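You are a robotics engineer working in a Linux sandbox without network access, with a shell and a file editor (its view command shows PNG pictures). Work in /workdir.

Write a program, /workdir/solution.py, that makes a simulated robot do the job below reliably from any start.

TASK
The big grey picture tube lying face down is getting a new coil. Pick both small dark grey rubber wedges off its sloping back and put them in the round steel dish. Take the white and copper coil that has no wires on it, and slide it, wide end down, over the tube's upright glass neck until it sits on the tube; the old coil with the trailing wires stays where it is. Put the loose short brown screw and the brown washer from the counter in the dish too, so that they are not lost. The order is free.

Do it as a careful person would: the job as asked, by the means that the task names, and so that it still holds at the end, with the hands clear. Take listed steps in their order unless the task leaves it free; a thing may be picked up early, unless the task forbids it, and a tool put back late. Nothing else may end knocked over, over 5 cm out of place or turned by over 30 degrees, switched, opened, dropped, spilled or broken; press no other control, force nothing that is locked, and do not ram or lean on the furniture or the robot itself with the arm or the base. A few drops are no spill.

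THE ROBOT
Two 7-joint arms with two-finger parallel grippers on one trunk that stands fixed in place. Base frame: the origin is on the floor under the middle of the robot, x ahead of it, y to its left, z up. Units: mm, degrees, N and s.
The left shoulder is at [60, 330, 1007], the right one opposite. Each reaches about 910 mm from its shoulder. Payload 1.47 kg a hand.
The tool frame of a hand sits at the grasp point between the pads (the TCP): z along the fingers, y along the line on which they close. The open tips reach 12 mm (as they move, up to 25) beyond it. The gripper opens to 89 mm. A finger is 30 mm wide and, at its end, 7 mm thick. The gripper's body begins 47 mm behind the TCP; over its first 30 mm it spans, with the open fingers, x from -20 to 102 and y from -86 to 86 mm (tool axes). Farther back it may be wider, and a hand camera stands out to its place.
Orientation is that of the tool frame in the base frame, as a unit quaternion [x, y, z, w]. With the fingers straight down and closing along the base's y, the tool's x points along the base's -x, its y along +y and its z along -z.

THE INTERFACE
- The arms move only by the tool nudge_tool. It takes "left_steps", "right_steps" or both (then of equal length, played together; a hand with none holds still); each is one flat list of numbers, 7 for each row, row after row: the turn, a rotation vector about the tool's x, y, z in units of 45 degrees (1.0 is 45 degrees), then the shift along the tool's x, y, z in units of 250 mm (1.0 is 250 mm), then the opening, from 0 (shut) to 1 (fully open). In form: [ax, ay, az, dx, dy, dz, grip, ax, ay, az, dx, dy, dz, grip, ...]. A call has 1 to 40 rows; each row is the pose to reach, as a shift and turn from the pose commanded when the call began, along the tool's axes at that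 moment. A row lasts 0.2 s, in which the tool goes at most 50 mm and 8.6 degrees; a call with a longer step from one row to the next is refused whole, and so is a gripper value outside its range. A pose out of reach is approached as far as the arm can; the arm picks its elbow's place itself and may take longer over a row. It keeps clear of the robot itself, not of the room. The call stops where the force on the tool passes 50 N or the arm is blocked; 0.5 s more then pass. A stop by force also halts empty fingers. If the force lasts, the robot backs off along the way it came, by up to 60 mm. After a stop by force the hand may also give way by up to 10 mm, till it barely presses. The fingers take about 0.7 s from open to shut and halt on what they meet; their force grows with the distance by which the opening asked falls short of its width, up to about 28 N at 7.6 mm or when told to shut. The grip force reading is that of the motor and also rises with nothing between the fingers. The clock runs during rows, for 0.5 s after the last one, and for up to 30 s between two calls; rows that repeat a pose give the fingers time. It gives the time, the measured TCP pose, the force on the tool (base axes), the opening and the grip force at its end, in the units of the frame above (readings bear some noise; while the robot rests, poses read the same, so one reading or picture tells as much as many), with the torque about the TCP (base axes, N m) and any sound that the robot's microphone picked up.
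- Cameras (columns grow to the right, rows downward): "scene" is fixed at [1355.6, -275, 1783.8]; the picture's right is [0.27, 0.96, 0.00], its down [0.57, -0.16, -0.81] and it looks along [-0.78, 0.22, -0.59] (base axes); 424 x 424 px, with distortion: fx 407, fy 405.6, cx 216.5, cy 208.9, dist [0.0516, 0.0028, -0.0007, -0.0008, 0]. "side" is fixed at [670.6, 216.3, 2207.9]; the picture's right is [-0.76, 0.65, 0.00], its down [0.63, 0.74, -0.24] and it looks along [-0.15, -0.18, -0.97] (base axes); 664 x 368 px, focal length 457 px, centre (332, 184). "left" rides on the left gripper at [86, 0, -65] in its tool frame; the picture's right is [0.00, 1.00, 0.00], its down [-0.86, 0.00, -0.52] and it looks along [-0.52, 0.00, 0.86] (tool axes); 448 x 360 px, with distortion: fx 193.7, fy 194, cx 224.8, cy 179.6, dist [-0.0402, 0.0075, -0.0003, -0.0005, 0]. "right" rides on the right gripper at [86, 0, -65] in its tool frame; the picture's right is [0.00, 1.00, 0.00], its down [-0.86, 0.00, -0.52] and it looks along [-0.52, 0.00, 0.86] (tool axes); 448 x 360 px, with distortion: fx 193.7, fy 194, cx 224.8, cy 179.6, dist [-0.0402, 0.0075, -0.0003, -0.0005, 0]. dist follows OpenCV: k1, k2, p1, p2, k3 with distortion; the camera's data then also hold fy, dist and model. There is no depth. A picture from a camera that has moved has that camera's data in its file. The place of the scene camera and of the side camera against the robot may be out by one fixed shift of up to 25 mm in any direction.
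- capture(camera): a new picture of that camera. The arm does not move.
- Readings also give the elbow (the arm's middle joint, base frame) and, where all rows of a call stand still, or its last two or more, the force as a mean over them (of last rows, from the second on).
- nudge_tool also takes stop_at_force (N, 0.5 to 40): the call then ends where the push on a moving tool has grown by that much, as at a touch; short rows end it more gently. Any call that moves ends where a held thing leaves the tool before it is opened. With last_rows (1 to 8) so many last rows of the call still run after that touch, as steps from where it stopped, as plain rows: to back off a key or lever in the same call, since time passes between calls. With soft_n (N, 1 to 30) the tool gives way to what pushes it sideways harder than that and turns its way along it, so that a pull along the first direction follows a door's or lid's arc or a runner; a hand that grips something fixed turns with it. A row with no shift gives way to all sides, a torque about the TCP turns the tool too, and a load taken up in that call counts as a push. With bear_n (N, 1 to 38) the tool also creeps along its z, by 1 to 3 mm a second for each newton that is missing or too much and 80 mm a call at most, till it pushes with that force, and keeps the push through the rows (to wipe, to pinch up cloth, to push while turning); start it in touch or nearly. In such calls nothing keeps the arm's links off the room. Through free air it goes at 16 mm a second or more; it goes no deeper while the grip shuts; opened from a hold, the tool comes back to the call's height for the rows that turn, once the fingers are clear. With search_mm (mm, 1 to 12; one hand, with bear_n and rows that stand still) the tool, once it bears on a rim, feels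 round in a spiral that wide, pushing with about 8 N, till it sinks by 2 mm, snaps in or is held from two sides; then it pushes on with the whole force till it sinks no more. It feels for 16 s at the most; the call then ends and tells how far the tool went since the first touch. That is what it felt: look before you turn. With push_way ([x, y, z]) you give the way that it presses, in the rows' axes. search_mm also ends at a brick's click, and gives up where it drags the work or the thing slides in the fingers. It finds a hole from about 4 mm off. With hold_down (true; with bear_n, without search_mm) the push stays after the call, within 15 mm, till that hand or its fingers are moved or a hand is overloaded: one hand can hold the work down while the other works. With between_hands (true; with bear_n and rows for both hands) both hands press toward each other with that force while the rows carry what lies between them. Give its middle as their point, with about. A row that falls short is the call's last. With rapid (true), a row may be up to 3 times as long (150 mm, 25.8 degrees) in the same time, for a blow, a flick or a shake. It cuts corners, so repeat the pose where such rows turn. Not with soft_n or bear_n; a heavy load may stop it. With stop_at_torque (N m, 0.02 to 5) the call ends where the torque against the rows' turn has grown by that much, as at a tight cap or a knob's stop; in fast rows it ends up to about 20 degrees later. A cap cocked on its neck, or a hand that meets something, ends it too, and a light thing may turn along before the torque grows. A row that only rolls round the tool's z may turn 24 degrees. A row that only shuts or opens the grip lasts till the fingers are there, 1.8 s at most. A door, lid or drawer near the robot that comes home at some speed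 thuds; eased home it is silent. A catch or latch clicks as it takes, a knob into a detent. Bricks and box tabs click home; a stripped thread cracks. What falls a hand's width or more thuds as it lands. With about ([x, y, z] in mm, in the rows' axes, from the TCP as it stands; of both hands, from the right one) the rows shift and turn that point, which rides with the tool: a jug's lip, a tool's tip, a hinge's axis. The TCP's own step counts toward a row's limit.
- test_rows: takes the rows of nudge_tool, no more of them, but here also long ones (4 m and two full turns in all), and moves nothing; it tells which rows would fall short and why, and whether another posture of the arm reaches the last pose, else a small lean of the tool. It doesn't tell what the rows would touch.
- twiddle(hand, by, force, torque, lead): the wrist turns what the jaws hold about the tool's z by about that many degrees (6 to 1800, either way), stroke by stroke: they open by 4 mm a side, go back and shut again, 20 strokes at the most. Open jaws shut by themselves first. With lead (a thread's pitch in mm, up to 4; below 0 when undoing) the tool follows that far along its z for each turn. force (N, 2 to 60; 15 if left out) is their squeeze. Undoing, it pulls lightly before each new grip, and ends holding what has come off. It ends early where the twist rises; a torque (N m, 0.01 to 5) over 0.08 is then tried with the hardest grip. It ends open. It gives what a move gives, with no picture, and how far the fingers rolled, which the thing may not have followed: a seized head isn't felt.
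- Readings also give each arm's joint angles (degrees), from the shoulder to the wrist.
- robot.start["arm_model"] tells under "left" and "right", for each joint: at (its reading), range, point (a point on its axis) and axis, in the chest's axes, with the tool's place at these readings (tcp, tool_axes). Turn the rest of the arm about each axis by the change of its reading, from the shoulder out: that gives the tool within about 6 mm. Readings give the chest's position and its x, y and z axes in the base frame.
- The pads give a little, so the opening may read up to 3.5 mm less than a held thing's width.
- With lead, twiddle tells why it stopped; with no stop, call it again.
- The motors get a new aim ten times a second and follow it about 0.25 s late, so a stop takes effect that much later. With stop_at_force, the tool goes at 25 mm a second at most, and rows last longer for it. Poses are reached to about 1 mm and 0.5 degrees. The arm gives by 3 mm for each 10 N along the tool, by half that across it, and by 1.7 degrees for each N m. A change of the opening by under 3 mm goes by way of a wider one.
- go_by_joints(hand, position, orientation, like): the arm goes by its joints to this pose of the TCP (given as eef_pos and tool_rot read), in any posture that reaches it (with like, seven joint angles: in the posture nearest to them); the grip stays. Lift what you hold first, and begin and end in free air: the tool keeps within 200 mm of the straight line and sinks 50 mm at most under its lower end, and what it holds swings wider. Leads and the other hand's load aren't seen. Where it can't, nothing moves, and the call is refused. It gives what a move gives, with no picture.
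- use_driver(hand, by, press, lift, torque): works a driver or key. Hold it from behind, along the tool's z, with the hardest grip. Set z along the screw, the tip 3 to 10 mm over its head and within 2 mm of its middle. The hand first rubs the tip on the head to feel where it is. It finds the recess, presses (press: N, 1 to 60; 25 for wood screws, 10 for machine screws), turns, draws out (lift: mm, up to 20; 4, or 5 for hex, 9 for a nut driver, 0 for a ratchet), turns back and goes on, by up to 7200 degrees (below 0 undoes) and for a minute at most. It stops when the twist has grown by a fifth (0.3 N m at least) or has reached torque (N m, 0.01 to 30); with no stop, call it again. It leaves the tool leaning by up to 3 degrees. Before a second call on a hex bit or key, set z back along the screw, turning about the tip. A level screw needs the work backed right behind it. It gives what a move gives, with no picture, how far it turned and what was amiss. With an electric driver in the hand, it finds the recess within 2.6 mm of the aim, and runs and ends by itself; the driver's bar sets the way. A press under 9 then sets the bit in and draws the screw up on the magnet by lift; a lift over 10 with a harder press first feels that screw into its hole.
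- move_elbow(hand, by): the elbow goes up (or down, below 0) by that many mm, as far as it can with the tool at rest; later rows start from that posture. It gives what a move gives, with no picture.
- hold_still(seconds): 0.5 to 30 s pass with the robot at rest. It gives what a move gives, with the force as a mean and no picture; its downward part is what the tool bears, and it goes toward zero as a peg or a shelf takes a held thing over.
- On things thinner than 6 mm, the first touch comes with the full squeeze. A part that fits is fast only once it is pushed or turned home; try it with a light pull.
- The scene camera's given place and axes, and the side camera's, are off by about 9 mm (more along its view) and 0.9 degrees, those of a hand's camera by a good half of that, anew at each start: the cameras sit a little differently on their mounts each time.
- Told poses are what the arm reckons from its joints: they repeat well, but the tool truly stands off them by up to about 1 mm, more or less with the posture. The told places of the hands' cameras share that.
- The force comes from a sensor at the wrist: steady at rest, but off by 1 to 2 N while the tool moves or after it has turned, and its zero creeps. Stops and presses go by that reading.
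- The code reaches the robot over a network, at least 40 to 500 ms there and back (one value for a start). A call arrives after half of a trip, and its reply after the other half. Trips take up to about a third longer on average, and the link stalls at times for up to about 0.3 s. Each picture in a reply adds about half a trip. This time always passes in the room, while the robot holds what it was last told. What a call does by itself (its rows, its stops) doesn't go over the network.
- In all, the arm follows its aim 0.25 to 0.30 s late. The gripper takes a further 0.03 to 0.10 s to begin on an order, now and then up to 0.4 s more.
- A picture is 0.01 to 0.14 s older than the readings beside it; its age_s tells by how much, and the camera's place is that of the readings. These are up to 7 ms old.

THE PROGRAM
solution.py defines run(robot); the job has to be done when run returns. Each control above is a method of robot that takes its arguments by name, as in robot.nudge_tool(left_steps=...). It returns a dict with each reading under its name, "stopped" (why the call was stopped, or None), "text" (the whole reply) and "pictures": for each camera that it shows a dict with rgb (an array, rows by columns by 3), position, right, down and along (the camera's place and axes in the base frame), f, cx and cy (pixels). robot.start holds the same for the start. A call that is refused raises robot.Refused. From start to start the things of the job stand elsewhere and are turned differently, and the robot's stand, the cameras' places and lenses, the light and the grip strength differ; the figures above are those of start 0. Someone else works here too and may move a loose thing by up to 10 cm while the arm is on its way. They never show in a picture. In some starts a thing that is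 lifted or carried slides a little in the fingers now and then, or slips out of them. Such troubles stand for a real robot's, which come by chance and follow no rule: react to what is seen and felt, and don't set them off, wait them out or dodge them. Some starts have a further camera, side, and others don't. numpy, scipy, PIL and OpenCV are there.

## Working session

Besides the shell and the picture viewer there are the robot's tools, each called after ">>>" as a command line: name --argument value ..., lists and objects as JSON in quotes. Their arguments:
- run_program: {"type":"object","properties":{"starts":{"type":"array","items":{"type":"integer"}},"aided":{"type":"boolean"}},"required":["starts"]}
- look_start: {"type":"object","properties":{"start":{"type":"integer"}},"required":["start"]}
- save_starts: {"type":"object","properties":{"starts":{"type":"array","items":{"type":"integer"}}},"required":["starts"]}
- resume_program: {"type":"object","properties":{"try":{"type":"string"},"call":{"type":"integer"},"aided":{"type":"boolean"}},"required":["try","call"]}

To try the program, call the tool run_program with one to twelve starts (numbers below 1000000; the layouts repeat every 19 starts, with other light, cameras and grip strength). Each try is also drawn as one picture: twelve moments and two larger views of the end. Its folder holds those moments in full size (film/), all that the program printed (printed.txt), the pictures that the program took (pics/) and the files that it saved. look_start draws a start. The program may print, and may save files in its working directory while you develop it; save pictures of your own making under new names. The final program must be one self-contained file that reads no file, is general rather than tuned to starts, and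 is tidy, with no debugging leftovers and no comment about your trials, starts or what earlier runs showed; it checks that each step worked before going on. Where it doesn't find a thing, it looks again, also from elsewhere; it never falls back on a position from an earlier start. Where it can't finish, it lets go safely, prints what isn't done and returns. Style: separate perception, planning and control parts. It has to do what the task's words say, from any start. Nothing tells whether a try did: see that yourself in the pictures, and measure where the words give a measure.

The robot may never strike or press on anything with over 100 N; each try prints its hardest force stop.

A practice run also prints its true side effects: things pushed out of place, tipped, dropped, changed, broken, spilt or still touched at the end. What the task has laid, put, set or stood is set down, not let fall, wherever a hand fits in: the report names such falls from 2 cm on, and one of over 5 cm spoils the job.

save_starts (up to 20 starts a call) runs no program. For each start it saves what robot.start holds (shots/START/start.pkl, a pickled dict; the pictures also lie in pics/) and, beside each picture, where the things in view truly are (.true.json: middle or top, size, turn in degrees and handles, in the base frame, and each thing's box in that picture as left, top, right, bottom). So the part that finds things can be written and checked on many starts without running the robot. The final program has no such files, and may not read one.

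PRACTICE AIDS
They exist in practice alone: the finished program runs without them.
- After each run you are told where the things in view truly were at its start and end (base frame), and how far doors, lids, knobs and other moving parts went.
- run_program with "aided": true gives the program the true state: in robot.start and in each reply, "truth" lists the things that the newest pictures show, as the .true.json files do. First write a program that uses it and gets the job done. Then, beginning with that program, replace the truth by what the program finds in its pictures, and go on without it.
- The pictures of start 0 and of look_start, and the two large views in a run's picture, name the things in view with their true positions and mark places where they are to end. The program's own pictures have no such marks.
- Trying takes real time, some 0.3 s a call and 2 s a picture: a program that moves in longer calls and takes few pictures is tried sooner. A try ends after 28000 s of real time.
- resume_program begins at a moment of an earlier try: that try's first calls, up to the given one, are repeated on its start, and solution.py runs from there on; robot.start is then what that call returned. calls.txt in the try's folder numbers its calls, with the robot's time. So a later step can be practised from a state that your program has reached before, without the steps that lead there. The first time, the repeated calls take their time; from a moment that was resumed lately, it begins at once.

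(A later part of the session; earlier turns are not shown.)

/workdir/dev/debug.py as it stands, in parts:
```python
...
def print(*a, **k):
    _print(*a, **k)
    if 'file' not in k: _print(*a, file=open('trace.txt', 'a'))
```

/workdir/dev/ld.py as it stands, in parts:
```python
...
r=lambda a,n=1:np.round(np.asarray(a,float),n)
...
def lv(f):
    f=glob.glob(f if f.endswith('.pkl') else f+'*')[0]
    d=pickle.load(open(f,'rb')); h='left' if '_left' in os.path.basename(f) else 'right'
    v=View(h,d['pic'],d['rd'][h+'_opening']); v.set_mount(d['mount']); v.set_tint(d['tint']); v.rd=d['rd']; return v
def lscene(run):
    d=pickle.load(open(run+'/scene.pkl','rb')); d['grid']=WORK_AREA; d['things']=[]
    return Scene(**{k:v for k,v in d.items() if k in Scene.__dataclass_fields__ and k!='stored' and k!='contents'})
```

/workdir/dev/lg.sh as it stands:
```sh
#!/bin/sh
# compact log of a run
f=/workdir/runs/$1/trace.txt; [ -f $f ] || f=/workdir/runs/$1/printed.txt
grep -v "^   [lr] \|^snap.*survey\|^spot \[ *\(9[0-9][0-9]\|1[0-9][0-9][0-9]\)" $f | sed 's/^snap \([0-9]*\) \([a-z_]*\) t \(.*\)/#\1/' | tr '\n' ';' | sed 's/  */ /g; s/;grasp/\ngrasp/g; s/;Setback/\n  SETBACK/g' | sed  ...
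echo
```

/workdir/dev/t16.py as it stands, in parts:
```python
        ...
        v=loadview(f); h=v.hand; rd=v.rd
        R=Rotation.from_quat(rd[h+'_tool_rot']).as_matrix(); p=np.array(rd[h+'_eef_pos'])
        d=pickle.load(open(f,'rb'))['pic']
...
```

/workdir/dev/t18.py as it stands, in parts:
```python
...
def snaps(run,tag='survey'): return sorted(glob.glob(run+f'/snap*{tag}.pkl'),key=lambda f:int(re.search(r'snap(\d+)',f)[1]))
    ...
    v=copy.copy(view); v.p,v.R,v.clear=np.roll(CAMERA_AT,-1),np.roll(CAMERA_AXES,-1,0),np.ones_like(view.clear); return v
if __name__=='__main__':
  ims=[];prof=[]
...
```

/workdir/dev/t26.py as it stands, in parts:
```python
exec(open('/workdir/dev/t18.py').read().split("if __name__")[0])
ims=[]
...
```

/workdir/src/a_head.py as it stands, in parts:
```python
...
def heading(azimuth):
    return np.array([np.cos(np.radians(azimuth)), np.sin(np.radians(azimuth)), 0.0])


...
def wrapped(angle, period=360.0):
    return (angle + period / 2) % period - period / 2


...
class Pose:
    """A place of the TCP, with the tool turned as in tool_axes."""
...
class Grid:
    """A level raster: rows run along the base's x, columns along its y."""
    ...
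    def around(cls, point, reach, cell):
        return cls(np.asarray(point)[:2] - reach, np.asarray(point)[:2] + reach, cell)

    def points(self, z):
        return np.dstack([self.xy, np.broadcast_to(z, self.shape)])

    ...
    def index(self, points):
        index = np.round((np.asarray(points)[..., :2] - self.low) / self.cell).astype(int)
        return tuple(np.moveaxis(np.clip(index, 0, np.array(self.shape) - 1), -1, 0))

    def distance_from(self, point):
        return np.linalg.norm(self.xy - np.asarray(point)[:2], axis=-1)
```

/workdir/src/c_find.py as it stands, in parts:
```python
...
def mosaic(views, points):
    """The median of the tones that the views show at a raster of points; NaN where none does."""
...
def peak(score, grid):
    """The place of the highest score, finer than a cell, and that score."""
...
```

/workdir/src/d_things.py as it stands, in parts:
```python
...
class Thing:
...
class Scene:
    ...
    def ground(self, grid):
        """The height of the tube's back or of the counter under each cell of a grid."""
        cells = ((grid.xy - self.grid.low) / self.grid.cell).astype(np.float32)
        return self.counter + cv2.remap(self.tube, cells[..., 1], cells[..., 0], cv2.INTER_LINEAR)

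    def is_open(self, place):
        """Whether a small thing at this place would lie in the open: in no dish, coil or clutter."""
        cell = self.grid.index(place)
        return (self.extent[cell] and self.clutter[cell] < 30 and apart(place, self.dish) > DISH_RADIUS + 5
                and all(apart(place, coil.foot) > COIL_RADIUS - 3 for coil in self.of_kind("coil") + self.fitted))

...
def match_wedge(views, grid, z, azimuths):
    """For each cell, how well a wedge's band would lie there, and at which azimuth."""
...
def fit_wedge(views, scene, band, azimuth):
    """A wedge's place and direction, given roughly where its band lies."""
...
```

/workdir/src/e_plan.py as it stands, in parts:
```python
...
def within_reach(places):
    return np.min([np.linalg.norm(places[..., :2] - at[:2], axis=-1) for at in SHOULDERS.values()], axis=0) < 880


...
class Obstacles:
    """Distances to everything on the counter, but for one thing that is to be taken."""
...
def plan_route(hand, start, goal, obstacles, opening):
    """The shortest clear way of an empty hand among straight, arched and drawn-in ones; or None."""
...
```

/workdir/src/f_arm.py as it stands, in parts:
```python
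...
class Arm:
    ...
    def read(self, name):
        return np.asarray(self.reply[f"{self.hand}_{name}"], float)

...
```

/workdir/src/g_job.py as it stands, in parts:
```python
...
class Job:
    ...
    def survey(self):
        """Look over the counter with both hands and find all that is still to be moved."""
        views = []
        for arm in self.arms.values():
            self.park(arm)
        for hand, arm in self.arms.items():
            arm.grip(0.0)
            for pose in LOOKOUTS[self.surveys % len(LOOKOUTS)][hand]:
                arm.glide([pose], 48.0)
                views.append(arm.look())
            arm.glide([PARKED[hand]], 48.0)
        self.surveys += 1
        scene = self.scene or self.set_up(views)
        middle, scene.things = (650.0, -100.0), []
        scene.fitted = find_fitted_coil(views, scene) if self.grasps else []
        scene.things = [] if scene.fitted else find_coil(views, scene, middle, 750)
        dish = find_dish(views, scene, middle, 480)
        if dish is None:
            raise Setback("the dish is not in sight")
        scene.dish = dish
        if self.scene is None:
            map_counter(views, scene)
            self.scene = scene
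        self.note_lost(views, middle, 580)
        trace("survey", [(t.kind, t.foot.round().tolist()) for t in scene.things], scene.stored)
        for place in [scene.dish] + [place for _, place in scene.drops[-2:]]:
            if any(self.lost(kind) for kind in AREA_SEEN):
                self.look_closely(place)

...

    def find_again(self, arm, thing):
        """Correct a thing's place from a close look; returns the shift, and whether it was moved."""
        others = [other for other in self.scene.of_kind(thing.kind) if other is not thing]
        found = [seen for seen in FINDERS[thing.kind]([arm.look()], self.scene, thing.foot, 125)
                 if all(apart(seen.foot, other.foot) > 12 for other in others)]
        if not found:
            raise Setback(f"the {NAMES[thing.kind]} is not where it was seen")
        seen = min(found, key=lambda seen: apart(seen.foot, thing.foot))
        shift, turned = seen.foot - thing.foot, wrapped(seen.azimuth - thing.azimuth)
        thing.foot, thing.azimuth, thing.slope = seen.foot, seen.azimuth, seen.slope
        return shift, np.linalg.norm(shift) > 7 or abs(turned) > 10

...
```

View /workdir/pics/a.png

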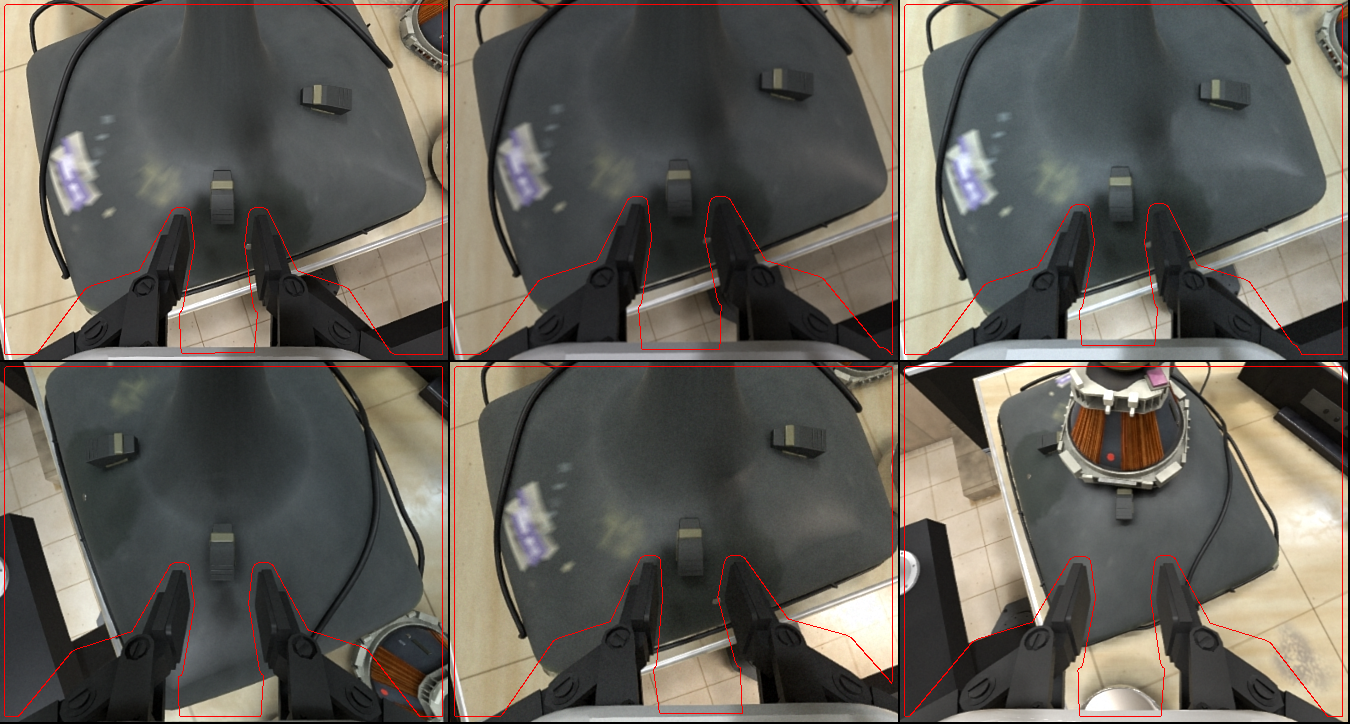

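```bash
cd /workdir && cat > dev/t27.py <<'E'
# features of all wedge candidates
exec(open('/workdir/dev/t18.py').read().split("if __name__")[0])
import sys
def trace(*a): pass
def feats(tones,grid,band,azimuth):
    at=(grid.xy-band)@[1,1j]/np.exp(1j*np.radians(azimuth))
    b=tones[(abs(at.real)<2.5)&(abs(at.imag)<6)]; o=tones[(abs(at.real+16)<8)&(abs(at.imag)<6)]
    if np.isnan(b).any() or np.isnan(o).any(): return [np.nan]*7
    q=np.percentile(o[:,0],[25,75])
    return [*(np.median(b,0)-np.median(o,0)),q[1]-q[0],*np.median(o,0)]
out=[]
runs=sorted(glob.glob('/workdir/runs/025_*')+glob.glob('/workdir/runs/026_*')+glob.glob('/workdir/runs/032_*'))[int(sys.argv[1])::2]
for run in runs:
    sc=lscene(run); S=snaps(run); sets=[S[k:k+8] for k in range(0,len(S),8)][:4]
    sets+=[[f] for f in snaps(run,'find_again')[:10]+snaps(run,'look_closely')[:3]+snaps(run,'store')[:2]]
    for fs in sets:
        V=[lv(f) for f in fs]
        near,reach=((650,-100),580) if len(V)>1 else (V[0].rd[V[0].hand+'_eef_pos'],190)
        grid=Grid.around(near,reach+42,1.7); z=sc.ground(grid)+9
        scores,azs=match_wedge(V,grid,z,np.arange(0,360,12.)); scores*=(grid.distance_from(near)<reach)*within_reach(grid.xy)
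        tones=mosaic(V,grid.points(z))
        for _ in range(14):
            band,score=peak(scores,grid)
            if score<0.25: break
            scores[grid.distance_from(band)<12]=0
            if not sc.is_open(band): continue
            w=fit_wedge(V,sc,band,azs[grid.index(band)])
            d=w.foot[:2]-sc.neck[:2]
            true=any(np.linalg.norm(d-c)<7 and abs(wrapped(w.azimuth-a))<20 for c,a in (((-88,27),343),((-33,-85),69)))
            out.append((run[-11:],os.path.basename(fs[0])[:6],len(V),true,w.foot.round().tolist(),w.azimuth,score,w.score,feats(tones,grid,w.foot[:2]+11*heading(w.azimuth)[:2],w.azimuth),sc.tube[sc.grid.index(band)]>0))
pickle.dump(out,open(f'/tmp/wf{sys.argv[1]}.pkl','wb'))
E
(python3 dev/t27.py 0 & python3 dev/t27.py 1; wait) 2>&1 | tail -5; cat > /tmp/a.py <<'E'
import pickle,numpy as np
np.set_printoptions(suppress=True,linewidth=200,precision=2)
O=pickle.load(open('/tmp/wf0.pkl','rb'))+pickle.load(open('/tmp/wf1.pkl','rb'))
for multi in (1,0):
    T=np.array([[o[6],o[7],*o[8]] for o in O if o[3] and (o[2]>1)==multi]); print('true',multi,len(T),'nan',np.isnan(T).any(1).sum()); print(np.nanpercentile(T,[0,1,5,50,95,99,100],axis=0))
F=[o for o in O if not o[3] and o[7]>0.33 and o[8][0]>0.2 and o[8][2]>0.03 and o[8][3]<0.3 and (o[9] or o[8][4]<-0.4)]
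print(len([o for o in O if not o[3]]),len(F))
for o in sorted(F,key=lambda o:-o[7])[:45]: print(*o[:3],o[4],round(o[5]),np.array([o[6],o[7],*o[8]]),o[9])
E
python3 /tmp/a.py
```

```text
true 1 54 nan 0
[[ 0.28  0.26  0.15  0.01  0.03  0.01 -1.   -0.1  -0.21]
 [ 0.28  0.31  0.16  0.01  0.04  0.01 -0.97 -0.1  -0.21]
 [ 0.29  0.37  0.24  0.01  0.08  0.02 -0.91 -0.09 -0.2 ]
 [ 0.43  0.51  0.44  0.03  0.13  0.04 -0.8  -0.08 -0.13]
 [ 0.54  0.6   0.55  0.04  0.16  0.09 -0.26  0.01  0.05]
 [ 0.55  0.62  0.59  0.04  0.17  0.15 -0.16  0.03  0.12]
 [ 0.56  0.63  0.61  0.04  0.17  0.18 -0.14  0.03  0.12]]
true 0 147 nan 0
[[ 0.35  0.47  0.36  0.02  0.12  0.02 -1.09 -0.12 -0.24]
 [ 0.38  0.48  0.37  0.02  0.13  0.02 -1.08 -0.11 -0.24]
 [ 0.41  0.51  0.41  0.03  0.15  0.02 -1.05 -0.11 -0.22]
 [ 0.59  0.59  0.6   0.04  0.19  0.05 -0.96 -0.09 -0.2 ]
 [ 0.64  0.66  0.69  0.05  0.21  0.24 -0.75 -0.08 -0.17]
 [ 0.66  0.67  0.73  0.05  0.23  0.25 -0.74 -0.07 -0.17]
 [ 0.67  0.68  0.76  0.06  0.24  0.25 -0.73 -0.07 -0.15]]
3577 158
032_start45 snap20 1 [822.0, -195.0, 897.0] -174 [ 0.62  0.62  0.85  0.02  0.25  0.08 -1.32 -0.01 -0.1 ] False
025_start28 snap16 1 [767.0, -37.0, 903.0] 96 [ 0.54  0.62  0.46  0.49  0.77  0.13 -1.24 -0.06 -0.15] False
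026_start32 snap17 1 [819.0, -132.0, 898.0] -114 [ 0.62  0.61  1.12  0.03  0.23  0.25 -1.67 -0.03 -0.12] False
026_start33 snap16 1 [800.0, -173.0, 899.0] -84 [ 0.55  0.61  1.54  0.16  0.23  0.2  -2.86  0.1   0.12] False
026_start32 snap16 1 [856.0, -126.0, 898.0] -141 [ 0.59  0.61  1.07  0.03  0.18  0.08 -1.36 -0.04 -0.13] False
026_start30 snap19 1 [826.0, -151.0, 899.0] 153 [ 0.55  0.6   0.84  0.01  0.23  0.11 -1.22  0.   -0.07] False
026_start33 snap16 1 [780.0, -153.0, 899.0] -30 [ 0.53  0.59  1.1   0.02  0.21  0.27 -1.39 -0.01 -0.1 ] False
032_start46 snap52 1 [784.0, -268.0, 898.0] 90 [ 0.5   0.59  0.71  0.02  0.34  0.19 -1.16 -0.01 -0.15] False
032_start38 snap17 1 [865.0, -106.0, 899.0] -117 [ 0.57  0.58  0.9   0.02  0.24  0.07 -1.29 -0.02 -0.12] False
032_start40 snap35 1 [707.0, -78.0, 899.0] 36 [ 0.53  0.58  0.33  0.24  0.33  0.19 -1.   -0.05 -0.16] False
026_start31 snap20 1 [841.0, -79.0, 898.0] 138 [ 0.6   0.58  0.63  0.04  0.18  0.22 -1.33 -0.05 -0.16] False
026_start35 snap17 1 [764.0, -218.0, 900.0] -132 [ 0.6   0.58  0.84  0.03  0.26  0.11 -1.31 -0.02 -0.13] False
025_start26 snap28 1 [674.0, 114.0, 1046.0] 66 [ 0.53  0.58  0.43  0.03  0.18  0.04 -0.89 -0.09 -0.19] True
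026_start33 snap16 1 [724.0, -160.0, 899.0] 0 [ 0.56  0.57  0.46  0.01  0.07  0.06 -1.4  -0.04 -0.13] False
025_start26 snap38 1 [818.0, -189.0, 905.0] -174 [ 0.57  0.57  0.8   0.03  0.25  0.07 -1.27 -0.02 -0.11] False
032_start45 snap19 1 [809.0, -178.0, 897.0] 126 [ 0.49  0.57  1.34 -0.01  0.18  0.29 -1.63  0.02 -0.03] False
025_start26 snap33 1 [910.0, -159.0, 905.0] -45 [ 0.57  0.57  1.12  0.11  0.05  0.14 -2.39  0.14  0.28] False
032_start45 snap19 1 [783.0, -104.0, 897.0] 129 [ 0.55  0.57  0.57  0.65  0.47  0.17 -1.31 -0.12 -0.27] False
026_start32 snap16 1 [791.0, -173.0, 898.0] -78 [ 0.51  0.57  0.29  0.5   0.78  0.19 -0.96 -0.07 -0.18] False
032_start45 snap19 1 [791.0, -114.0, 897.0] -42 [ 0.46  0.56  1.31  0.05  0.13  0.18 -1.31 -0.11 -0.26] False
025_start28 snap16 1 [839.0, -29.0, 903.0] -156 [ 0.57  0.56  1.02  0.03  0.21  0.11 -1.41 -0.04 -0.18] False
026_start34 snap16 1 [759.0, -115.0, 901.0] 39 [ 0.56  0.56  1.19  0.01  0.05  0.16 -2.48  0.21  0.27] False
025_start29 snap16 1 [885.0, -104.0, 901.0] 171 [ 0.56  0.56  1.08  0.03  0.23  0.14 -1.38 -0.04 -0.17] False
032_start45 snap17 1 [880.0, -191.0, 897.0] -27 [ 0.6   0.55  1.68  0.02  0.19  0.26 -2.08 -0.01 -0.06] False
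032_start22 snap48 1 [911.0, -185.0, 899.0] -144 [ 0.59  0.55  1.12  0.02  0.2   0.08 -1.39 -0.03 -0.15] False
032_start40 snap35 1 [769.0, -124.0, 899.0] 147 [ 0.59  0.55  0.91  0.03  0.23  0.09 -1.42 -0.03 -0.14] False
032_start43 snap17 1 [829.0, -15.0, 899.0] -48 [ 0.56  0.54  0.81  0.04  0.2   0.07 -1.3  -0.06 -0.21] False
026_start33 snap16 1 [750.0, -174.0, 899.0] -96 [ 0.48  0.54  0.89 -0.05  0.07  0.13 -1.02 -0.02 -0.18] False
032_start45 snap16 1 [933.0, -188.0, 897.0] -174 [ 0.55  0.54  1.02  0.03  0.22  0.06 -1.24 -0.03 -0.12] False
032_start41 snap17 1 [875.0, -189.0, 900.0] -114 [ 0.6   0.54  1.29  0.    0.22  0.19 -1.69  0.01 -0.07] False
032_start43 snap16 1 [838.0, -53.0, 899.0] 42 [ 0.56  0.54  1.33  0.28  0.34  0.27 -2.74  0.01  0.05] False
032_start44 snap16 1 [795.0, -161.0, 900.0] -75 [ 0.51  0.53  1.62  0.23  0.38  0.17 -2.9   0.1   0.06] False
032_start42 snap16 1 [868.0, -141.0, 898.0] 153 [ 0.56  0.53  1.48 -0.02  0.09  0.18 -1.8   0.02 -0.04] False
025_start25 snap17 1 [802.0, -125.0, 899.0] -69 [ 0.53  0.53  0.73  0.03  0.22  0.09 -1.15 -0.04 -0.17] False
025_start25 snap16 1 [795.0, -153.0, 899.0] 39 [ 0.51  0.53  1.7   0.21  0.26  0.26 -3.05  0.04  0.12] False
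025_start25 snap16 1 [793.0, -162.0, 899.0] -81 [ 0.5   0.53  1.85  0.2   0.2   0.26 -3.05  0.05  0.13] False
032_start44 snap16 1 [798.0, -153.0, 900.0] 42 [ 0.52  0.53  1.49  0.18  0.32  0.23 -2.9   0.1   0.05] False
032_start38 snap16 1 [771.0, -85.0, 899.0] -174 [ 0.5   0.52  0.38  0.52  0.35  0.06 -1.09 -0.08 -0.26] False
032_start36 snap34 1 [708.0, -106.0, 900.0] 96 [ 0.57  0.52  1.24  0.    0.23  0.18 -1.52  0.   -0.08] False
025_start26 snap34 1 [890.0, -199.0, 905.0] -180 [ 0.59  0.52  0.92  0.01  0.22  0.08 -1.33 -0.02 -0.1 ] False
025_start28 snap16 1 [859.0, -51.0, 903.0] 45 [ 0.52  0.52  1.08  0.13  0.11  0.13 -2.52  0.18  0.24] False
032_start43 snap16 1 [832.0, -58.0, 899.0] -135 [ 0.53  0.52  2.53 -0.01  0.08  0.26 -2.74  0.02  0.05] False
032_start45 snap16 1 [896.0, -158.0, 897.0] 18 [ 0.47  0.52  1.54  0.02  0.12  0.16 -1.7  -0.01 -0.05] False
026_start34 snap16 1 [680.0, -113.0, 901.0] 105 [ 0.51  0.52  0.4   0.48  0.88  0.26 -1.13 -0.08 -0.22] False
032_start38 snap16 1 [865.0, -149.0, 899.0] -96 [ 0.5   0.52  0.96 -0.03  0.04  0.18 -0.99 -0.01 -0.14] False
```

```bash
cd /workdir && cat >> /tmp/a.py <<'E'
import re,glob
print('----')
coils={}
for run in set(o[0] for o in O):
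    t=open(f'/workdir/runs/{run}/trace.txt').read()
    coils[run]=np.array([[float(x) for x in m.split()[:2]] for m in re.findall(r'^coil \[(.*?)\]',t,re.M)])
F=[o for o in O if not o[3] and o[7]>0.3 and o[8][0]>0.15 and o[8][2]>0.03 and o[8][3]<0.35 and (o[9] or o[8][4]<-0.4) and np.linalg.norm(coils[o[0]]-o[4][:2],axis=1).min()>(110 if o[2]>1 else 150)]
print(len(F))
for o in sorted(F,key=lambda o:-o[7])[:36]: print(*o[:3],o[4],round(o[5]),np.array([o[6],o[7],*o[8]]),o[9])
print('weak true')
for o in sorted([o for o in O if o[3]],key=lambda o:o[7])[:8]: print(*o[:3],o[4],round(o[5]),np.array([o[6],o[7],*o[8]]),o[9])
E
python3 /tmp/a.py | sed -n '/^----/,$p'
```

```text
----
111
025_start26 snap28 1 [674.0, 114.0, 1046.0] 66 [ 0.53  0.58  0.43  0.03  0.18  0.04 -0.89 -0.09 -0.19] True
025_start26 snap29 1 [673.0, 113.0, 1046.0] 69 [ 0.54  0.51  0.54  0.03  0.16  0.03 -1.08 -0.08 -0.18] True
032_start46 snap28 1 [692.0, 422.0, 1014.0] -108 [ 0.47  0.49  0.42 -0.    0.08  0.12 -0.3  -0.05 -0.26] True
026_start32 snap44 8 [667.0, 402.0, 1021.0] -144 [ 0.4   0.46  0.15 -0.02  0.16  0.15 -0.33 -0.03 -0.38] True
032_start46 snap30 8 [711.0, 405.0, 1022.0] -72 [ 0.34  0.45  0.18 -0.01  0.08  0.21 -0.16 -0.05 -0.25] True
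026_start35 snap08 1 [613.0, 346.0, 1024.0] -144 [ 0.46  0.44  0.16 -0.04  0.21  0.14 -0.29 -0.03 -0.39] True
032_start38 snap12 1 [616.0, 389.0, 1026.0] -168 [ 0.47  0.44  0.17  0.    0.03  0.09 -0.35 -0.07 -0.19] True
032_start22 snap38 1 [663.0, 346.0, 1023.0] -141 [ 0.45  0.44  0.15 -0.03  0.21  0.16 -0.26 -0.03 -0.39] True
032_start45 snap08 1 [663.0, 348.0, 1021.0] -144 [ 0.45  0.44  0.17 -0.03  0.21  0.15 -0.3  -0.02 -0.37] True
025_start25 snap08 1 [613.0, 396.0, 1024.0] -141 [ 0.45  0.44  0.16 -0.03  0.21  0.15 -0.27 -0.03 -0.38] True
032_start41 snap12 1 [663.0, 346.0, 1024.0] -141 [ 0.47  0.43  0.18 -0.03  0.23  0.13 -0.35 -0.03 -0.39] True
026_start33 snap08 1 [614.0, 397.0, 1023.0] -144 [ 0.45  0.43  0.17 -0.03  0.21  0.15 -0.29 -0.02 -0.39] True
032_start22 snap18 1 [663.0, 347.0, 1023.0] -144 [ 0.47  0.43  0.18 -0.04  0.21  0.12 -0.27 -0.03 -0.39] True
032_start22 snap08 1 [663.0, 347.0, 1023.0] -144 [ 0.47  0.43  0.17 -0.04  0.2   0.15 -0.26 -0.03 -0.39] True
026_start30 snap08 1 [663.0, 448.0, 1023.0] -144 [ 0.44  0.43  0.16 -0.02  0.21  0.17 -0.32 -0.04 -0.4 ] True
032_start37 snap18 1 [666.0, 390.0, 1026.0] -168 [ 0.43  0.43  0.17  0.01  0.03  0.09 -0.25 -0.07 -0.19] True
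026_start32 snap44 8 [680.0, 431.0, 1010.0] 57 [ 0.31  0.43  0.19 -0.04  0.15  0.06 -0.37 -0.03 -0.29] True
025_start29 snap12 1 [615.0, 389.0, 1028.0] -168 [ 0.45  0.43  0.17  0.    0.03  0.09 -0.3  -0.07 -0.21] True
026_start34 snap08 1 [613.0, 396.0, 1025.0] -144 [ 0.45  0.43  0.18 -0.04  0.22  0.15 -0.32 -0.03 -0.4 ] True
032_start37 snap38 1 [663.0, 397.0, 1023.0] -141 [ 0.43  0.43  0.15 -0.03  0.21  0.16 -0.24 -0.03 -0.38] True
032_start42 snap08 1 [613.0, 397.0, 1022.0] -141 [ 0.45  0.42  0.17 -0.04  0.22  0.13 -0.31 -0.02 -0.37] True
032_start46 snap30 8 [710.0, 407.0, 1021.0] 111 [ 0.33  0.42  0.22 -0.01  0.09  0.2  -0.17 -0.05 -0.26] True
032_start22 snap10 8 [711.0, 356.0, 1022.0] 111 [ 0.33  0.42  0.22 -0.01  0.09  0.19 -0.17 -0.05 -0.27] True
025_start28 snap08 1 [614.0, 441.0, 1029.0] -156 [ 0.46  0.42  0.18 -0.02  0.15  0.07 -0.34 -0.05 -0.33] True
032_start37 snap28 1 [663.0, 396.0, 1023.0] -141 [ 0.44  0.42  0.17 -0.03  0.22  0.12 -0.25 -0.03 -0.39] True
032_start46 snap72 1 [465.0, -125.0, 898.0] 81 [ 0.33  0.42  1.66  0.04  0.04  0.09 -1.66 -0.04 -0.12] False
032_start36 snap19 1 [615.0, 440.0, 1027.0] -168 [ 0.45  0.42  0.16  0.    0.03  0.1  -0.36 -0.07 -0.19] True
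026_start31 snap08 1 [664.0, 396.0, 1022.0] -144 [ 0.45  0.42  0.16 -0.02  0.21  0.14 -0.32 -0.04 -0.38] True
025_start26 snap24 1 [665.0, 353.0, 1027.0] -141 [ 0.45  0.42  0.19 -0.03  0.23  0.17 -0.36 -0.03 -0.4 ] True
032_start22 snap28 1 [663.0, 347.0, 1023.0] -144 [ 0.45  0.42  0.17 -0.03  0.2   0.15 -0.27 -0.03 -0.39] True
026_start32 snap12 1 [664.0, 398.0, 1022.0] -144 [ 0.46  0.42  0.19 -0.04  0.22  0.17 -0.36 -0.02 -0.4 ] True
032_start46 snap28 1 [663.0, 398.0, 1022.0] -144 [ 0.45  0.42  0.16 -0.02  0.21  0.17 -0.27 -0.04 -0.38] True
032_start40 snap08 1 [613.0, 496.0, 1024.0] -144 [ 0.45  0.41  0.17 -0.03  0.2   0.14 -0.29 -0.02 -0.38] True
032_start46 snap08 1 [663.0, 398.0, 1022.0] -144 [ 0.45  0.41  0.18 -0.03  0.21  0.12 -0.28 -0.03 -0.39] True
026_start31 snap09 1 [519.0, 199.0, 1003.0] -87 [ 0.4   0.41  0.78  0.08  0.17  0.08 -1.39 -0.07 -0.17] True
032_start43 snap12 1 [613.0, 446.0, 1024.0] -144 [ 0.44  0.41  0.19 -0.02  0.23  0.15 -0.37 -0.06 -0.46] True
weak true
032_start39 snap00 8 [579.0, 209.0, 1042.0] 66 [ 0.31  0.26  0.15  0.01  0.03  0.06 -0.56  0.03  0.11] True
026_start35 snap00 8 [627.0, 119.0, 1044.0] 72 [ 0.32  0.35  0.51  0.02  0.1   0.05 -0.73 -0.    0.01] True
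032_start38 snap00 8 [632.0, 166.0, 1043.0] 69 [ 0.29  0.37  0.38  0.04  0.12  0.04 -0.91 -0.06 -0.04] True
026_start34 snap00 8 [625.0, 160.0, 1042.0] 75 [ 0.28  0.37  0.29  0.01  0.08  0.05 -0.34 -0.03  0.01] True
032_start39 snap00 8 [527.0, 329.0, 1044.0] -15 [ 0.31  0.38  0.34  0.03  0.13  0.18 -0.37  0.03  0.12] True
025_start26 snap00 8 [624.0, 223.0, 1048.0] -15 [ 0.29  0.38  0.35  0.01  0.07  0.12 -0.78 -0.03  0.01] True
026_start35 snap00 8 [572.0, 230.0, 1042.0] -21 [ 0.37  0.39  0.41  0.03  0.14  0.03 -0.69 -0.01  0.01] True
026_start34 snap00 8 [566.0, 275.0, 1042.0] -15 [ 0.35  0.41  0.35  0.04  0.13  0.03 -0.23 -0.02  0.01] True
```

```bash
cd /workdir && sh dev/lg.sh 032_start46 420 | grep -A1 "^grasp brass" | cut -c1-420; echo; sh dev/lg.sh 032_start36 700 | sed -n 2,6p; echo; grep -B12 "did not arrive" runs/032_start22/trace.txt | cut -c1-150
```

```text
grasp brass right [ 713.9 -327.6 922.2] 0.21 6 0.5;#62;spot [ 712.7 -329.6] 524.25 [24. 25.5] 0.47 1.0;#63;spot [ 712.9 -329.7] 578.25 [28.5 24. ] 0.49 1.0;touch True -3.04;touch True -2.93;held 0.0
  SETBACK: the fingers did not close on the screw or washer.;fitted [ -0.5 0.4 -67. ] 0.56;dish [ 550.3 -210.1] 0.62;wedge [1125.3 -42.8] 0.0 0.47;wedge [1150.7 -77.9] 0.0 0.47;spot [ 711.6 -333.1] 497.25 [23.3 24.4] 0.34 1.0;spot [ 542.6 -362.7] 330.75 [19.5 18. ] 0.4 1.0;spot [ 772. -646.1] 207.0 [22.5 9. ] 0.22 1.0;survey [('brass', [712.0, -333.0, 898.0]), ('brass', [543.0, -363.0, 898.0])] {'wedge': [1102.0], 'b
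grasp brass right [ 542.6 -362.7 920.8] -3.88 0 0.0;#73;spot [ 541.8 -364. ] 373.5 [19.5 21. ] 0.49 1.0;#74;spot [ 541.5 -363.6] 499.5 [22.5 25.5] 0.51 1.0;touch True -2.92;held 20.5;store [ 526.1 -212.2 936.3] 14.19 0.0 -1.0;#75;dish [ 553.3 -214. ] 0.7;touch True -3.21;touch True -3.21;#76;dish [ 553.1 -212.1] 0.77;count wedge 1173 71 0;count brass 376 376 1
grasp brass right [ 714. -333.8 922.2] -15.28 6 0.51;#77;spot [ 713. -335.7] 504.0 [23.3 24.4] 0.47 1.0;#78;spot [ 713.4 -336.2] 578.25 [24. 27.] 0.49 1.0;touch True -2.66;held 0.0
  SETBACK: the fingers did not close on the screw or washer.;fitted [ -0.4 0.6 -67. ] 0.51;dish [ 550.2 -210.7] 0.63;wedge [1122.5 -42.4] -6.0 0.34;spot [ 711.8 -337.8] 425.25 [21. 21.] 0.3 1.0;survey [('brass', [712.0, -338.0, 898.0])] {'wedge': [1102.0], 'brass': [376.0]};#87;dish [ 553. -211.2] 0.72;count wedge 1187 85 0;count brass 311 -65 0;wedge [ 465.8 -233.4] 192.0 0.33
grasp brass right [ 714.2 -337.2 922.2] 14.31 6 0.51;#88;spot [ 712.4 -340.2] 510.75 [22.5 25.5] 0.47 1.0;#89;spot [ 713.1 -340. ] 580.5 [25.5 26.5] 0.52 1.0;touch True -2.7;held 0.0
  SETBACK: the fingers did not close on the screw or washer.;fitted [ 0.5 0.6 -68.5] 0.56;dish [ 550.2 -210.3] 0.62;wedge [1121.3 -42. ] 0.0 0.49;wedge [1145.4 -77.4] -6.0 0.45;spot [ 713.7 -338.5] 492.75 [24.1 23.5] 0.35 1.0;survey [('brass', [714.0, -338.0, 898.0])] {'wedge': [1102.0], 'brass': [376.0]};#98;dish [ 551.2 -210.4] 0.71;count wedge 1297 195 0;count brass 349 -27 0
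grasp brass right [ 715.9 -339.7 922.2] -30.74 6 0.53;#99;spot [ 714.8 -341.7] 519.75 [24. 24.] 0.48 1.0;#100;spot [ 715.1 -342. ] 560.25 [24.4 26.5] 0.5 1.0;touch True -2.85;held 0.0
  SETBACK: the fingers did not close on the screw or washer.;fitted [ 0.2 0.5 -68.5] 0.5;dish [ 550. -210.6] 0.62;wedge [1123.2 -43.6] 0.0 0.31;spot [ 717.4 -334.9] 420.75 [21. 22.5] 0.32 1.0;survey [('brass', [717.0, -335.0, 898.0])] {'wedge': [1102.0], 'brass': [376.0]};#109;dish [ 552.7 -211.8] 0.77;count wedge 1165 63 0;count brass 359 -17 0;wedge [ 464.2 -124.9] 84.0 0.39
--
grasp brass right [ 719.5 -333.7 922.2] 29.57 6 0.53;#147;spot [ 718.8 -337.2] 519.75 [24.4 24.4] 0.47 1.0;#148;spot [ 719.2 -337.1] 576.0 [25.5 25.5] 0.51 1.0;touch True -2.89;held 0.0
  SETBACK: the fingers did not close on the screw or washer.;fitted [ 0.5 0.3 -68.5] 0.55;dish [ 550.1 -210.4] 0.63;wedge [1124.4 -42.4] 0.0 0.53;wedge [1144.4 -77.3] -12.0 0.42;wedge [620.8 278.1] 339.0 0.34;spot [ 718.2 -334.8] 490.5 [24. 22.5] 0.35 1.0;spot [ 771.9 -647.8] 252.0 [25.5 10.5] 0.22 1.0;survey [('brass', [718.0, -335.0, 898.0])] {'wedge': [1102.0], 'brass': [376.0]};#157;dish [ 551.2 -210.7] 0.7;count
grasp brass right [ 720. -336.6 922.2] -45.42 6 0.67;#158;spot [ 719.7 -337.8] 499.5 [22.8 24.8] 0.47 1.0;#159;spot [ 719.7 -337.9] 560.25 [24.4 26.5] 0.52 1.0;touch True -3.03;touch True -2.81;held 0.0
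  SETBACK: the fingers did not close on the screw or washer.;fitted [ -0.4 0.8 -67. ] 0.52;dish [ 549.9 -210.8] 0.63;spot [ 719.6 -336.3] 409.5 [21. 21.] 0.31 1.0;survey [('brass', [720.0, -336.0, 898.0])] {'wedge': [1102.0], 'brass': [376.0]};#168;dish [ 552.8 -212.1] 0.76;count wedge 1145 43 0;count brass 359 -17 0
grasp brass right [ 721.4 -334.5 922.2] 44.46 6 0.74;#169;spot [ 720.8 -337.5] 510.75 [25.5 22.5] 0.47 1.0;#170;spot [ 721.4 -338.5] 585.0 [25.5 25.5] 0.53 1.0;touch True -2.63;held 25.7;store [ 554.6 -187.8 937.4] -43.72 6.0 -0.13
  SETBACK: the screw or washer slipped out of the fingers.;fitted [ -0.1 0. -67. ] 0.57;dish [ 550.3 -210.1] 0.63;wedge [1125.2 -42.6] 0.0 0.49;spot [ 772.3 -649. ] 247.5 [24. 10.5] 0.2 0.99;survey [] {'wedge': [1102.0], 'brass': [376.0]};#179;dish [ 552.7 -211.6] 0.71;count wedge 1177 75 0;count brass 860 484 1;Not in place: 1 x rubber wedge.;

grasp wedge right [ 622.1 200.7 1066.9] 72.0 36.35 0.42;#8;wedge [570.6 327.4] 339.0 0.56;wedge [626.4 215.5] 66.0 0.52;#9;wedge [571.6 328. ] 336.0 0.52;wedge [626.5 214.9] 69.0 0.57;touch True -1.41;held 19.3;store [535.5 -67. 943.6] 28.95 20.28 -1.0
  SETBACK: the rubber wedge slipped out of the fingers.;fitted [ 2.7 -4. -67. ] 0.15;coil [ 850. -128. 1009.4] 0.39;dish [517.9 -62.6] 0.59;wedge [570.7 326.6] 342.0 0.6;wedge [1065.3 7.4] -12.0 0.38;spot [ 880.6 -255.7] 992.25 [26.8 57. ] -0.16 0.88;spot [842.8 -88.5] 560.25 [22.5 30. ] 1.4 0.36;spot [ 462.7 -199.6] 418.5 [24. 19.5] 0.34 1.0;spot [ 689.3 -358.8] 290.25 [17. 18.] 0.4 1.0;spot [ 835.1 -175.7] 276.75 [24. 12.] 1.27 0.69;spot [ 880.6 -255.7] 992.25 [26.8 57. ] -0.16 0.88;spot [842.8 -88.5] 560.25 [22.5 30. ] 1.4 0.36;spot [ 462.7 -199.6] 418.5 [24. 19.5] 0.34 1.0;spot [ 689.3 -358.8] 290.25 [17. 18.] 0.4 1.0;spot [ 835.1 -175.7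] 276.75 [24. 12.] 1.27 0.69;survey [('wedge', [571
grasp wedge left [ 556.8 331.1 1067. ] -18.0 35.7 0.2;#19;wedge [571.1 326.1] 345.0 0.62;wedge [591.2 438.1] 276.0 0.31;#20;wedge [570.7 326.4] 345.0 0.61;touch True 1.85;held 19.3;store [523.1 -39.9 943.7] -8.22 19.8 0.65;#21;dish [517.4 -63.1] 0.77;touch True -4.54;touch True -4.54;#22;dish [516.6 -64.1] 0.78;count wedge 2464 1300 1;count brass 0 0 0
  SETBACK: no coil is in sight.;fitted [ 3.5 2.8 -68.5] 0.16;coil [ 850.5 -131.8 1009.4] 0.43;dish [517. -63.4] 0.61;spot [ 882.8 -255. ] 1176.75 [26.2 58.7] -0.15 0.91;spot [ 461.8 -203. ] 346.5 [18. 21.] 0.29 1.0;spot [ 689.5 -359. ] 270.0 [18. 16.5] 0.36 1.0;survey [('coil', [850.0, -132.0, 900.0]), ('brass', [462.0, -203.0, 900.0]), ('brass', [689.0, -359.0, 900.0])] {'wedge': [1164.0, 1300.0], 'brass': []}
grasp coil right [ 844.4 -133.3 1009.2] 14.07 60 0.0;#31;coil [ 851.9 -130.6 1009.4] 0.86;#32;coil [ 852.6 -130. 1009.4] 0.98;touch True 0.51;held 51.2;#33;collar [ 0.6 -1.6 1.5] 0.93;stand [ 700.4 -93.6 1011.2] 20.12 60.0 4.11;touch True -1.09

   r [ 888.1 -213.8 1013.1] 8 60 72.8 [ 0.3 -0.1  0.1] 
held 54.3
   r [ 888.  -213.9 1038.2] 8 60 54.3 [ 0.1 -0.1 -5. ] 
snap 50 take t 294.1
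collar [ 0.1 -1.2  0. ] 0.95
stand [ 724.7 -165.3 1011.6] 13.82 60.0 4.51
   r [ 725.4 -165.3 1036. ] 14 60 54.3 [ 0.  -0.2 -4.6] 
   r [ 725.2 -164.8 1013.6] 14 60 54.3 [ 0.6  0.3 -3.9] stopped in row 11 (right hand): the force on the tool changed by as much as was asked; the
touch True -1.96
   r [ 649.1 -184.2 1080.8] 14 60 72.0 [0.  0.  0.1] 
grasp coil left [ 725.9 -161.9 1008.1] -24.36 60 0.07
   r [ 645.  -187.6 1083.9] 14 60 72.0 [0.1 0.  0.2] 
Setback: the right hand did not arrive: out of reach.
```

```bash
cd /workdir && for r in 032_start46 032_start45 032_start42 026_start32 026_start34; do echo "== $r"; awk '/^grasp/{k=$2; t=$(NF-1)} {a[NR]=$0} /^held/ && k=="brass"{print t, "|", a[NR-3], "|", a[NR-1], "|", $0}' runs/$r/trace.txt | sed 's/stopped in[^|]*//; s/  */ /g' | cut -c1-170; done; grep -A4 "did not arrive" runs/032_start22/trace.txt | cut -c1-150; grep -m1 -B2 -A8 '"tube washer"' shots/8/pics/000_scene.true.json | tr -d ' \n' | cut -c1-400
```

```text
== 032_start46
6 | r [ 714.7 -329.6 925.1] 0 6 46.5 [-0.3 0.2 0.3] | r [ 714.7 -329.8 925.1] 0 6 46.5 [-0.2 0.3 -0.2] | held 0.0
0 | r [ 541.7 -363.7 923.7] -4 0 45.9 [-0.1 -0.4 0.2] | r [ 541.8 -363.5 924.6] -4 0 45.9 [-0.1 -0.4 -0.3] | held 20.5
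6 | r [ 715.8 -336.6 924.9] -15 6 45.9 [-0.1 -0.4 0.8] | r [ 715.5 -336.7 925.9] -15 6 45.9 [ 0.1 -0.6 0. ] | held 0.0
6 | r [ 715.3 -340. 924.9] 14 6 45.9 [ 0.1 -0.2 1. ] | r [ 715.1 -340.6 926. ] 14 6 45.9 [-0.1 -0.2 0.1] | held 0.0
6 | r [ 717.1 -341.7 925. ] -31 6 45.9 [0. 0.1 0.6] | r [ 716.8 -342.7 925.4] -31 6 45.9 [0. 0.1 0.1] | held 0.0
6 | r [ 721.3 -336.3 925.1] 29 6 45.9 [-0.2 0. 0.2] | r [ 721.2 -335.9 926.1] 30 6 45.9 [ 0.1 0.1 -0.1] | held 0.0
6 | r [ 721.6 -338.8 925. ] -45 6 45.9 [ 0.1 -0.2 0.7] | r [ 721.7 -338.9 926.1] -45 6 45.9 [0. 0. 0.2] | held 0.0
6 | r [ 723.8 -336.9 924.9] 44 6 45.9 [-0.3 0.5 0.3] | r [ 722.9 -337.2 926. ] 44 6 45.9 [-0.2 0.6 0.1] | held 25.7
== 032_start45
0 | r [ 607.1 -413.2 923.7] -8 0 46.1 [ 0. -0.2 0.4] | r [ 607.3 -413.3 924.7] -8 0 46.1 [ 0.3 0.1 -0.1] | held 26.0
0 | r [ 540.3 -479.7 923.8] 13 0 45.6 [0. 0. 0.2] | r [ 539.6 -478.8 923.8] 13 0 45.6 [-0.1 -0.3 -0.3] | held 20.7
== 032_start42
0 | r [ 562.8 -427.5 923.8] -11 0 45.6 [-0.1 0. 0.3] | r [ 562.7 -428.7 924.8] -11 0 45.6 [-0.1 -0.1 -0.1] | held 26.1
0 | r [ 631.2 -322.4 923.6] 1 0 45.6 [ 0.2 -0.4 0.3] | r [ 631. -322.4 924.6] 1 0 45.6 [ 0.1 -0.3 0.1] | held 20.7
== 026_start32
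20 | r [ 779.7 -121.1 927.3] 16 20 46.1 [0. 0.2 0.4] | r [ 778.7 -121.4 927.4] 16 20 46.1 [-0.1 0. 0. ] | held 25.7
0 | r [ 621.7 -385.5 924.3] -6 0 45.6 [-0.2 0. 0.5] | r [ 621.7 -385.4 925.6] -6 0 45.6 [ 0. -0.1 0.1] | held 20.7
== 026_start34
30 | r [ 499.3 -481.7 927.4] -48 30 45.5 [-0.2 0. -0.1] | r [ 498.3 -481.6 927.5] -48 30 45.5 [ 0. -0.3 0.2] | held 25.7
0 | r [ 492. -435.8 923.4] -28 0 46.5 [-0.4 0. 0.9] | r [ 492.1 -435.5 924.3] -28 0 45.9 [ 0. 0. -0.1] | held 26.1
0 | r [ 493. -234.3 923. ] 42 0 45.5 [-0.1 0.2 0.7] | r [ 493.2 -234.3 924.1] 42 0 45.5 [-0.3 0. 0.1] | held 0.0
0 | r [ 579.1 -266.4 923.1] 7 0 45.5 [-0.1 0.1 0.5] | r [ 579.1 -266.7 924.5] 7 0 45.5 [-0.1 -0.2 0.1] | held 26.1
0 | r [ 544.5 -340.6 923.5] -1 0 45.5 [ 0.2 -0.1 0.7] | r [ 544.6 -340.6 924.7] -1 0 45.5 [0. 0. 0.] | held 20.5
Setback: the right hand did not arrive: out of reach.
   r [ 359.8 -401.5 1349.6] 0 45 72.0 [ 0.7 -0.1  0. ] 
   l [ 430.6  219.5 1329.8] 20 48 0.0 [-0.1  0.1 -0.1] 
snap 51 survey t 313.6
   l [ 479.4   40.  1320.5] -25 40 0.0 [ 0.1 -0.1  0. ] 
{"time_s":0.0,"things":[{"name":"rubberwedge","centre":[623.0,277.0,1050.0],"size":[42.0,19.0,14.0],"yaw":163.0,"tilt":17,"foot_top_z":[1037.0,1063.0],"box":[303,206,315,215]},{"name":"steelpartsdish","centre":[550.0,-212.0,921.0],"size":[150.0,146.0,42.0],"yaw":58.0,"tilt":0,"foot_top_z":[900.0,942.0],"box":[132,270,187,316]},{"name":"rubberwedge","centre":[676.0,166.0,1052.0],"size":[42.0,19.0,1
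```

```bash
cd /workdir && grep -n "" runs/032_start22/calls.txt | awk '$2>293 && $2<316' | cut -c1-200; python3 - <<'E'
exec(open('/workdir/dev/t18.py').read().split("if __name__")[0])
sc=lscene('/workdir/runs/032_start22'); sc.things=[Thing('coil',np.array([731,-164,899.]))]
for s in (Pose(np.array([649.1,-184.2,1080.8]),14,60),Pose(np.array([645,-187.6,1083.9]),14,60)):
    R=plan_route('right',s,Pose(np.array([360.,-400,1350]),0,45),Obstacles(sc),72); print([(r(p.p),r(p.azimuth),r(p.tilt)) for p in R])
v=lv('/workdir/runs/032_start22/snap50_'); print({k:v.rd[k] for k in v.rd if 'right' in k})
E
```

```text
147:147 294.1 s nudge_tool
148:148 294.2 s capture
149:149 297.9 s nudge_tool
150:150 300.8 s nudge_tool
151:151 302.1 s nudge_tool
152:152 305.0 s nudge_tool
153:153 306.2 s nudge_tool
154:154 310.4 s nudge_tool
155:155 311.3 s nudge_tool
156:156 313.6 s nudge_tool
157:157 313.8 s capture
[(array([ 360., -400., 1350.]), np.float64(0.0), np.float64(45.0))]
[(array([ 360., -400., 1350.]), np.float64(0.0), np.float64(45.0))]
{'right_eef_pos': [888.0, -213.9, 1038.2], 'right_tool_rot': [0.864, 0.062, 0.499, -0.035], 'right_force': [0.1, -0.1, -5.0], 'right_moment': [0.01, 0.0, 0.0], 'right_opening': 54.3, 'right_grasp_force': 27.7, 'right_joint angles': [-146.7, -52.5, 140.9, 65.0, 69.7, 16.4, -42.8], 'right_elbow': [292.8, -215.9, 1153.0], "right joints allow a turn about the tool's z of": [220.0, -170.0]}
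```

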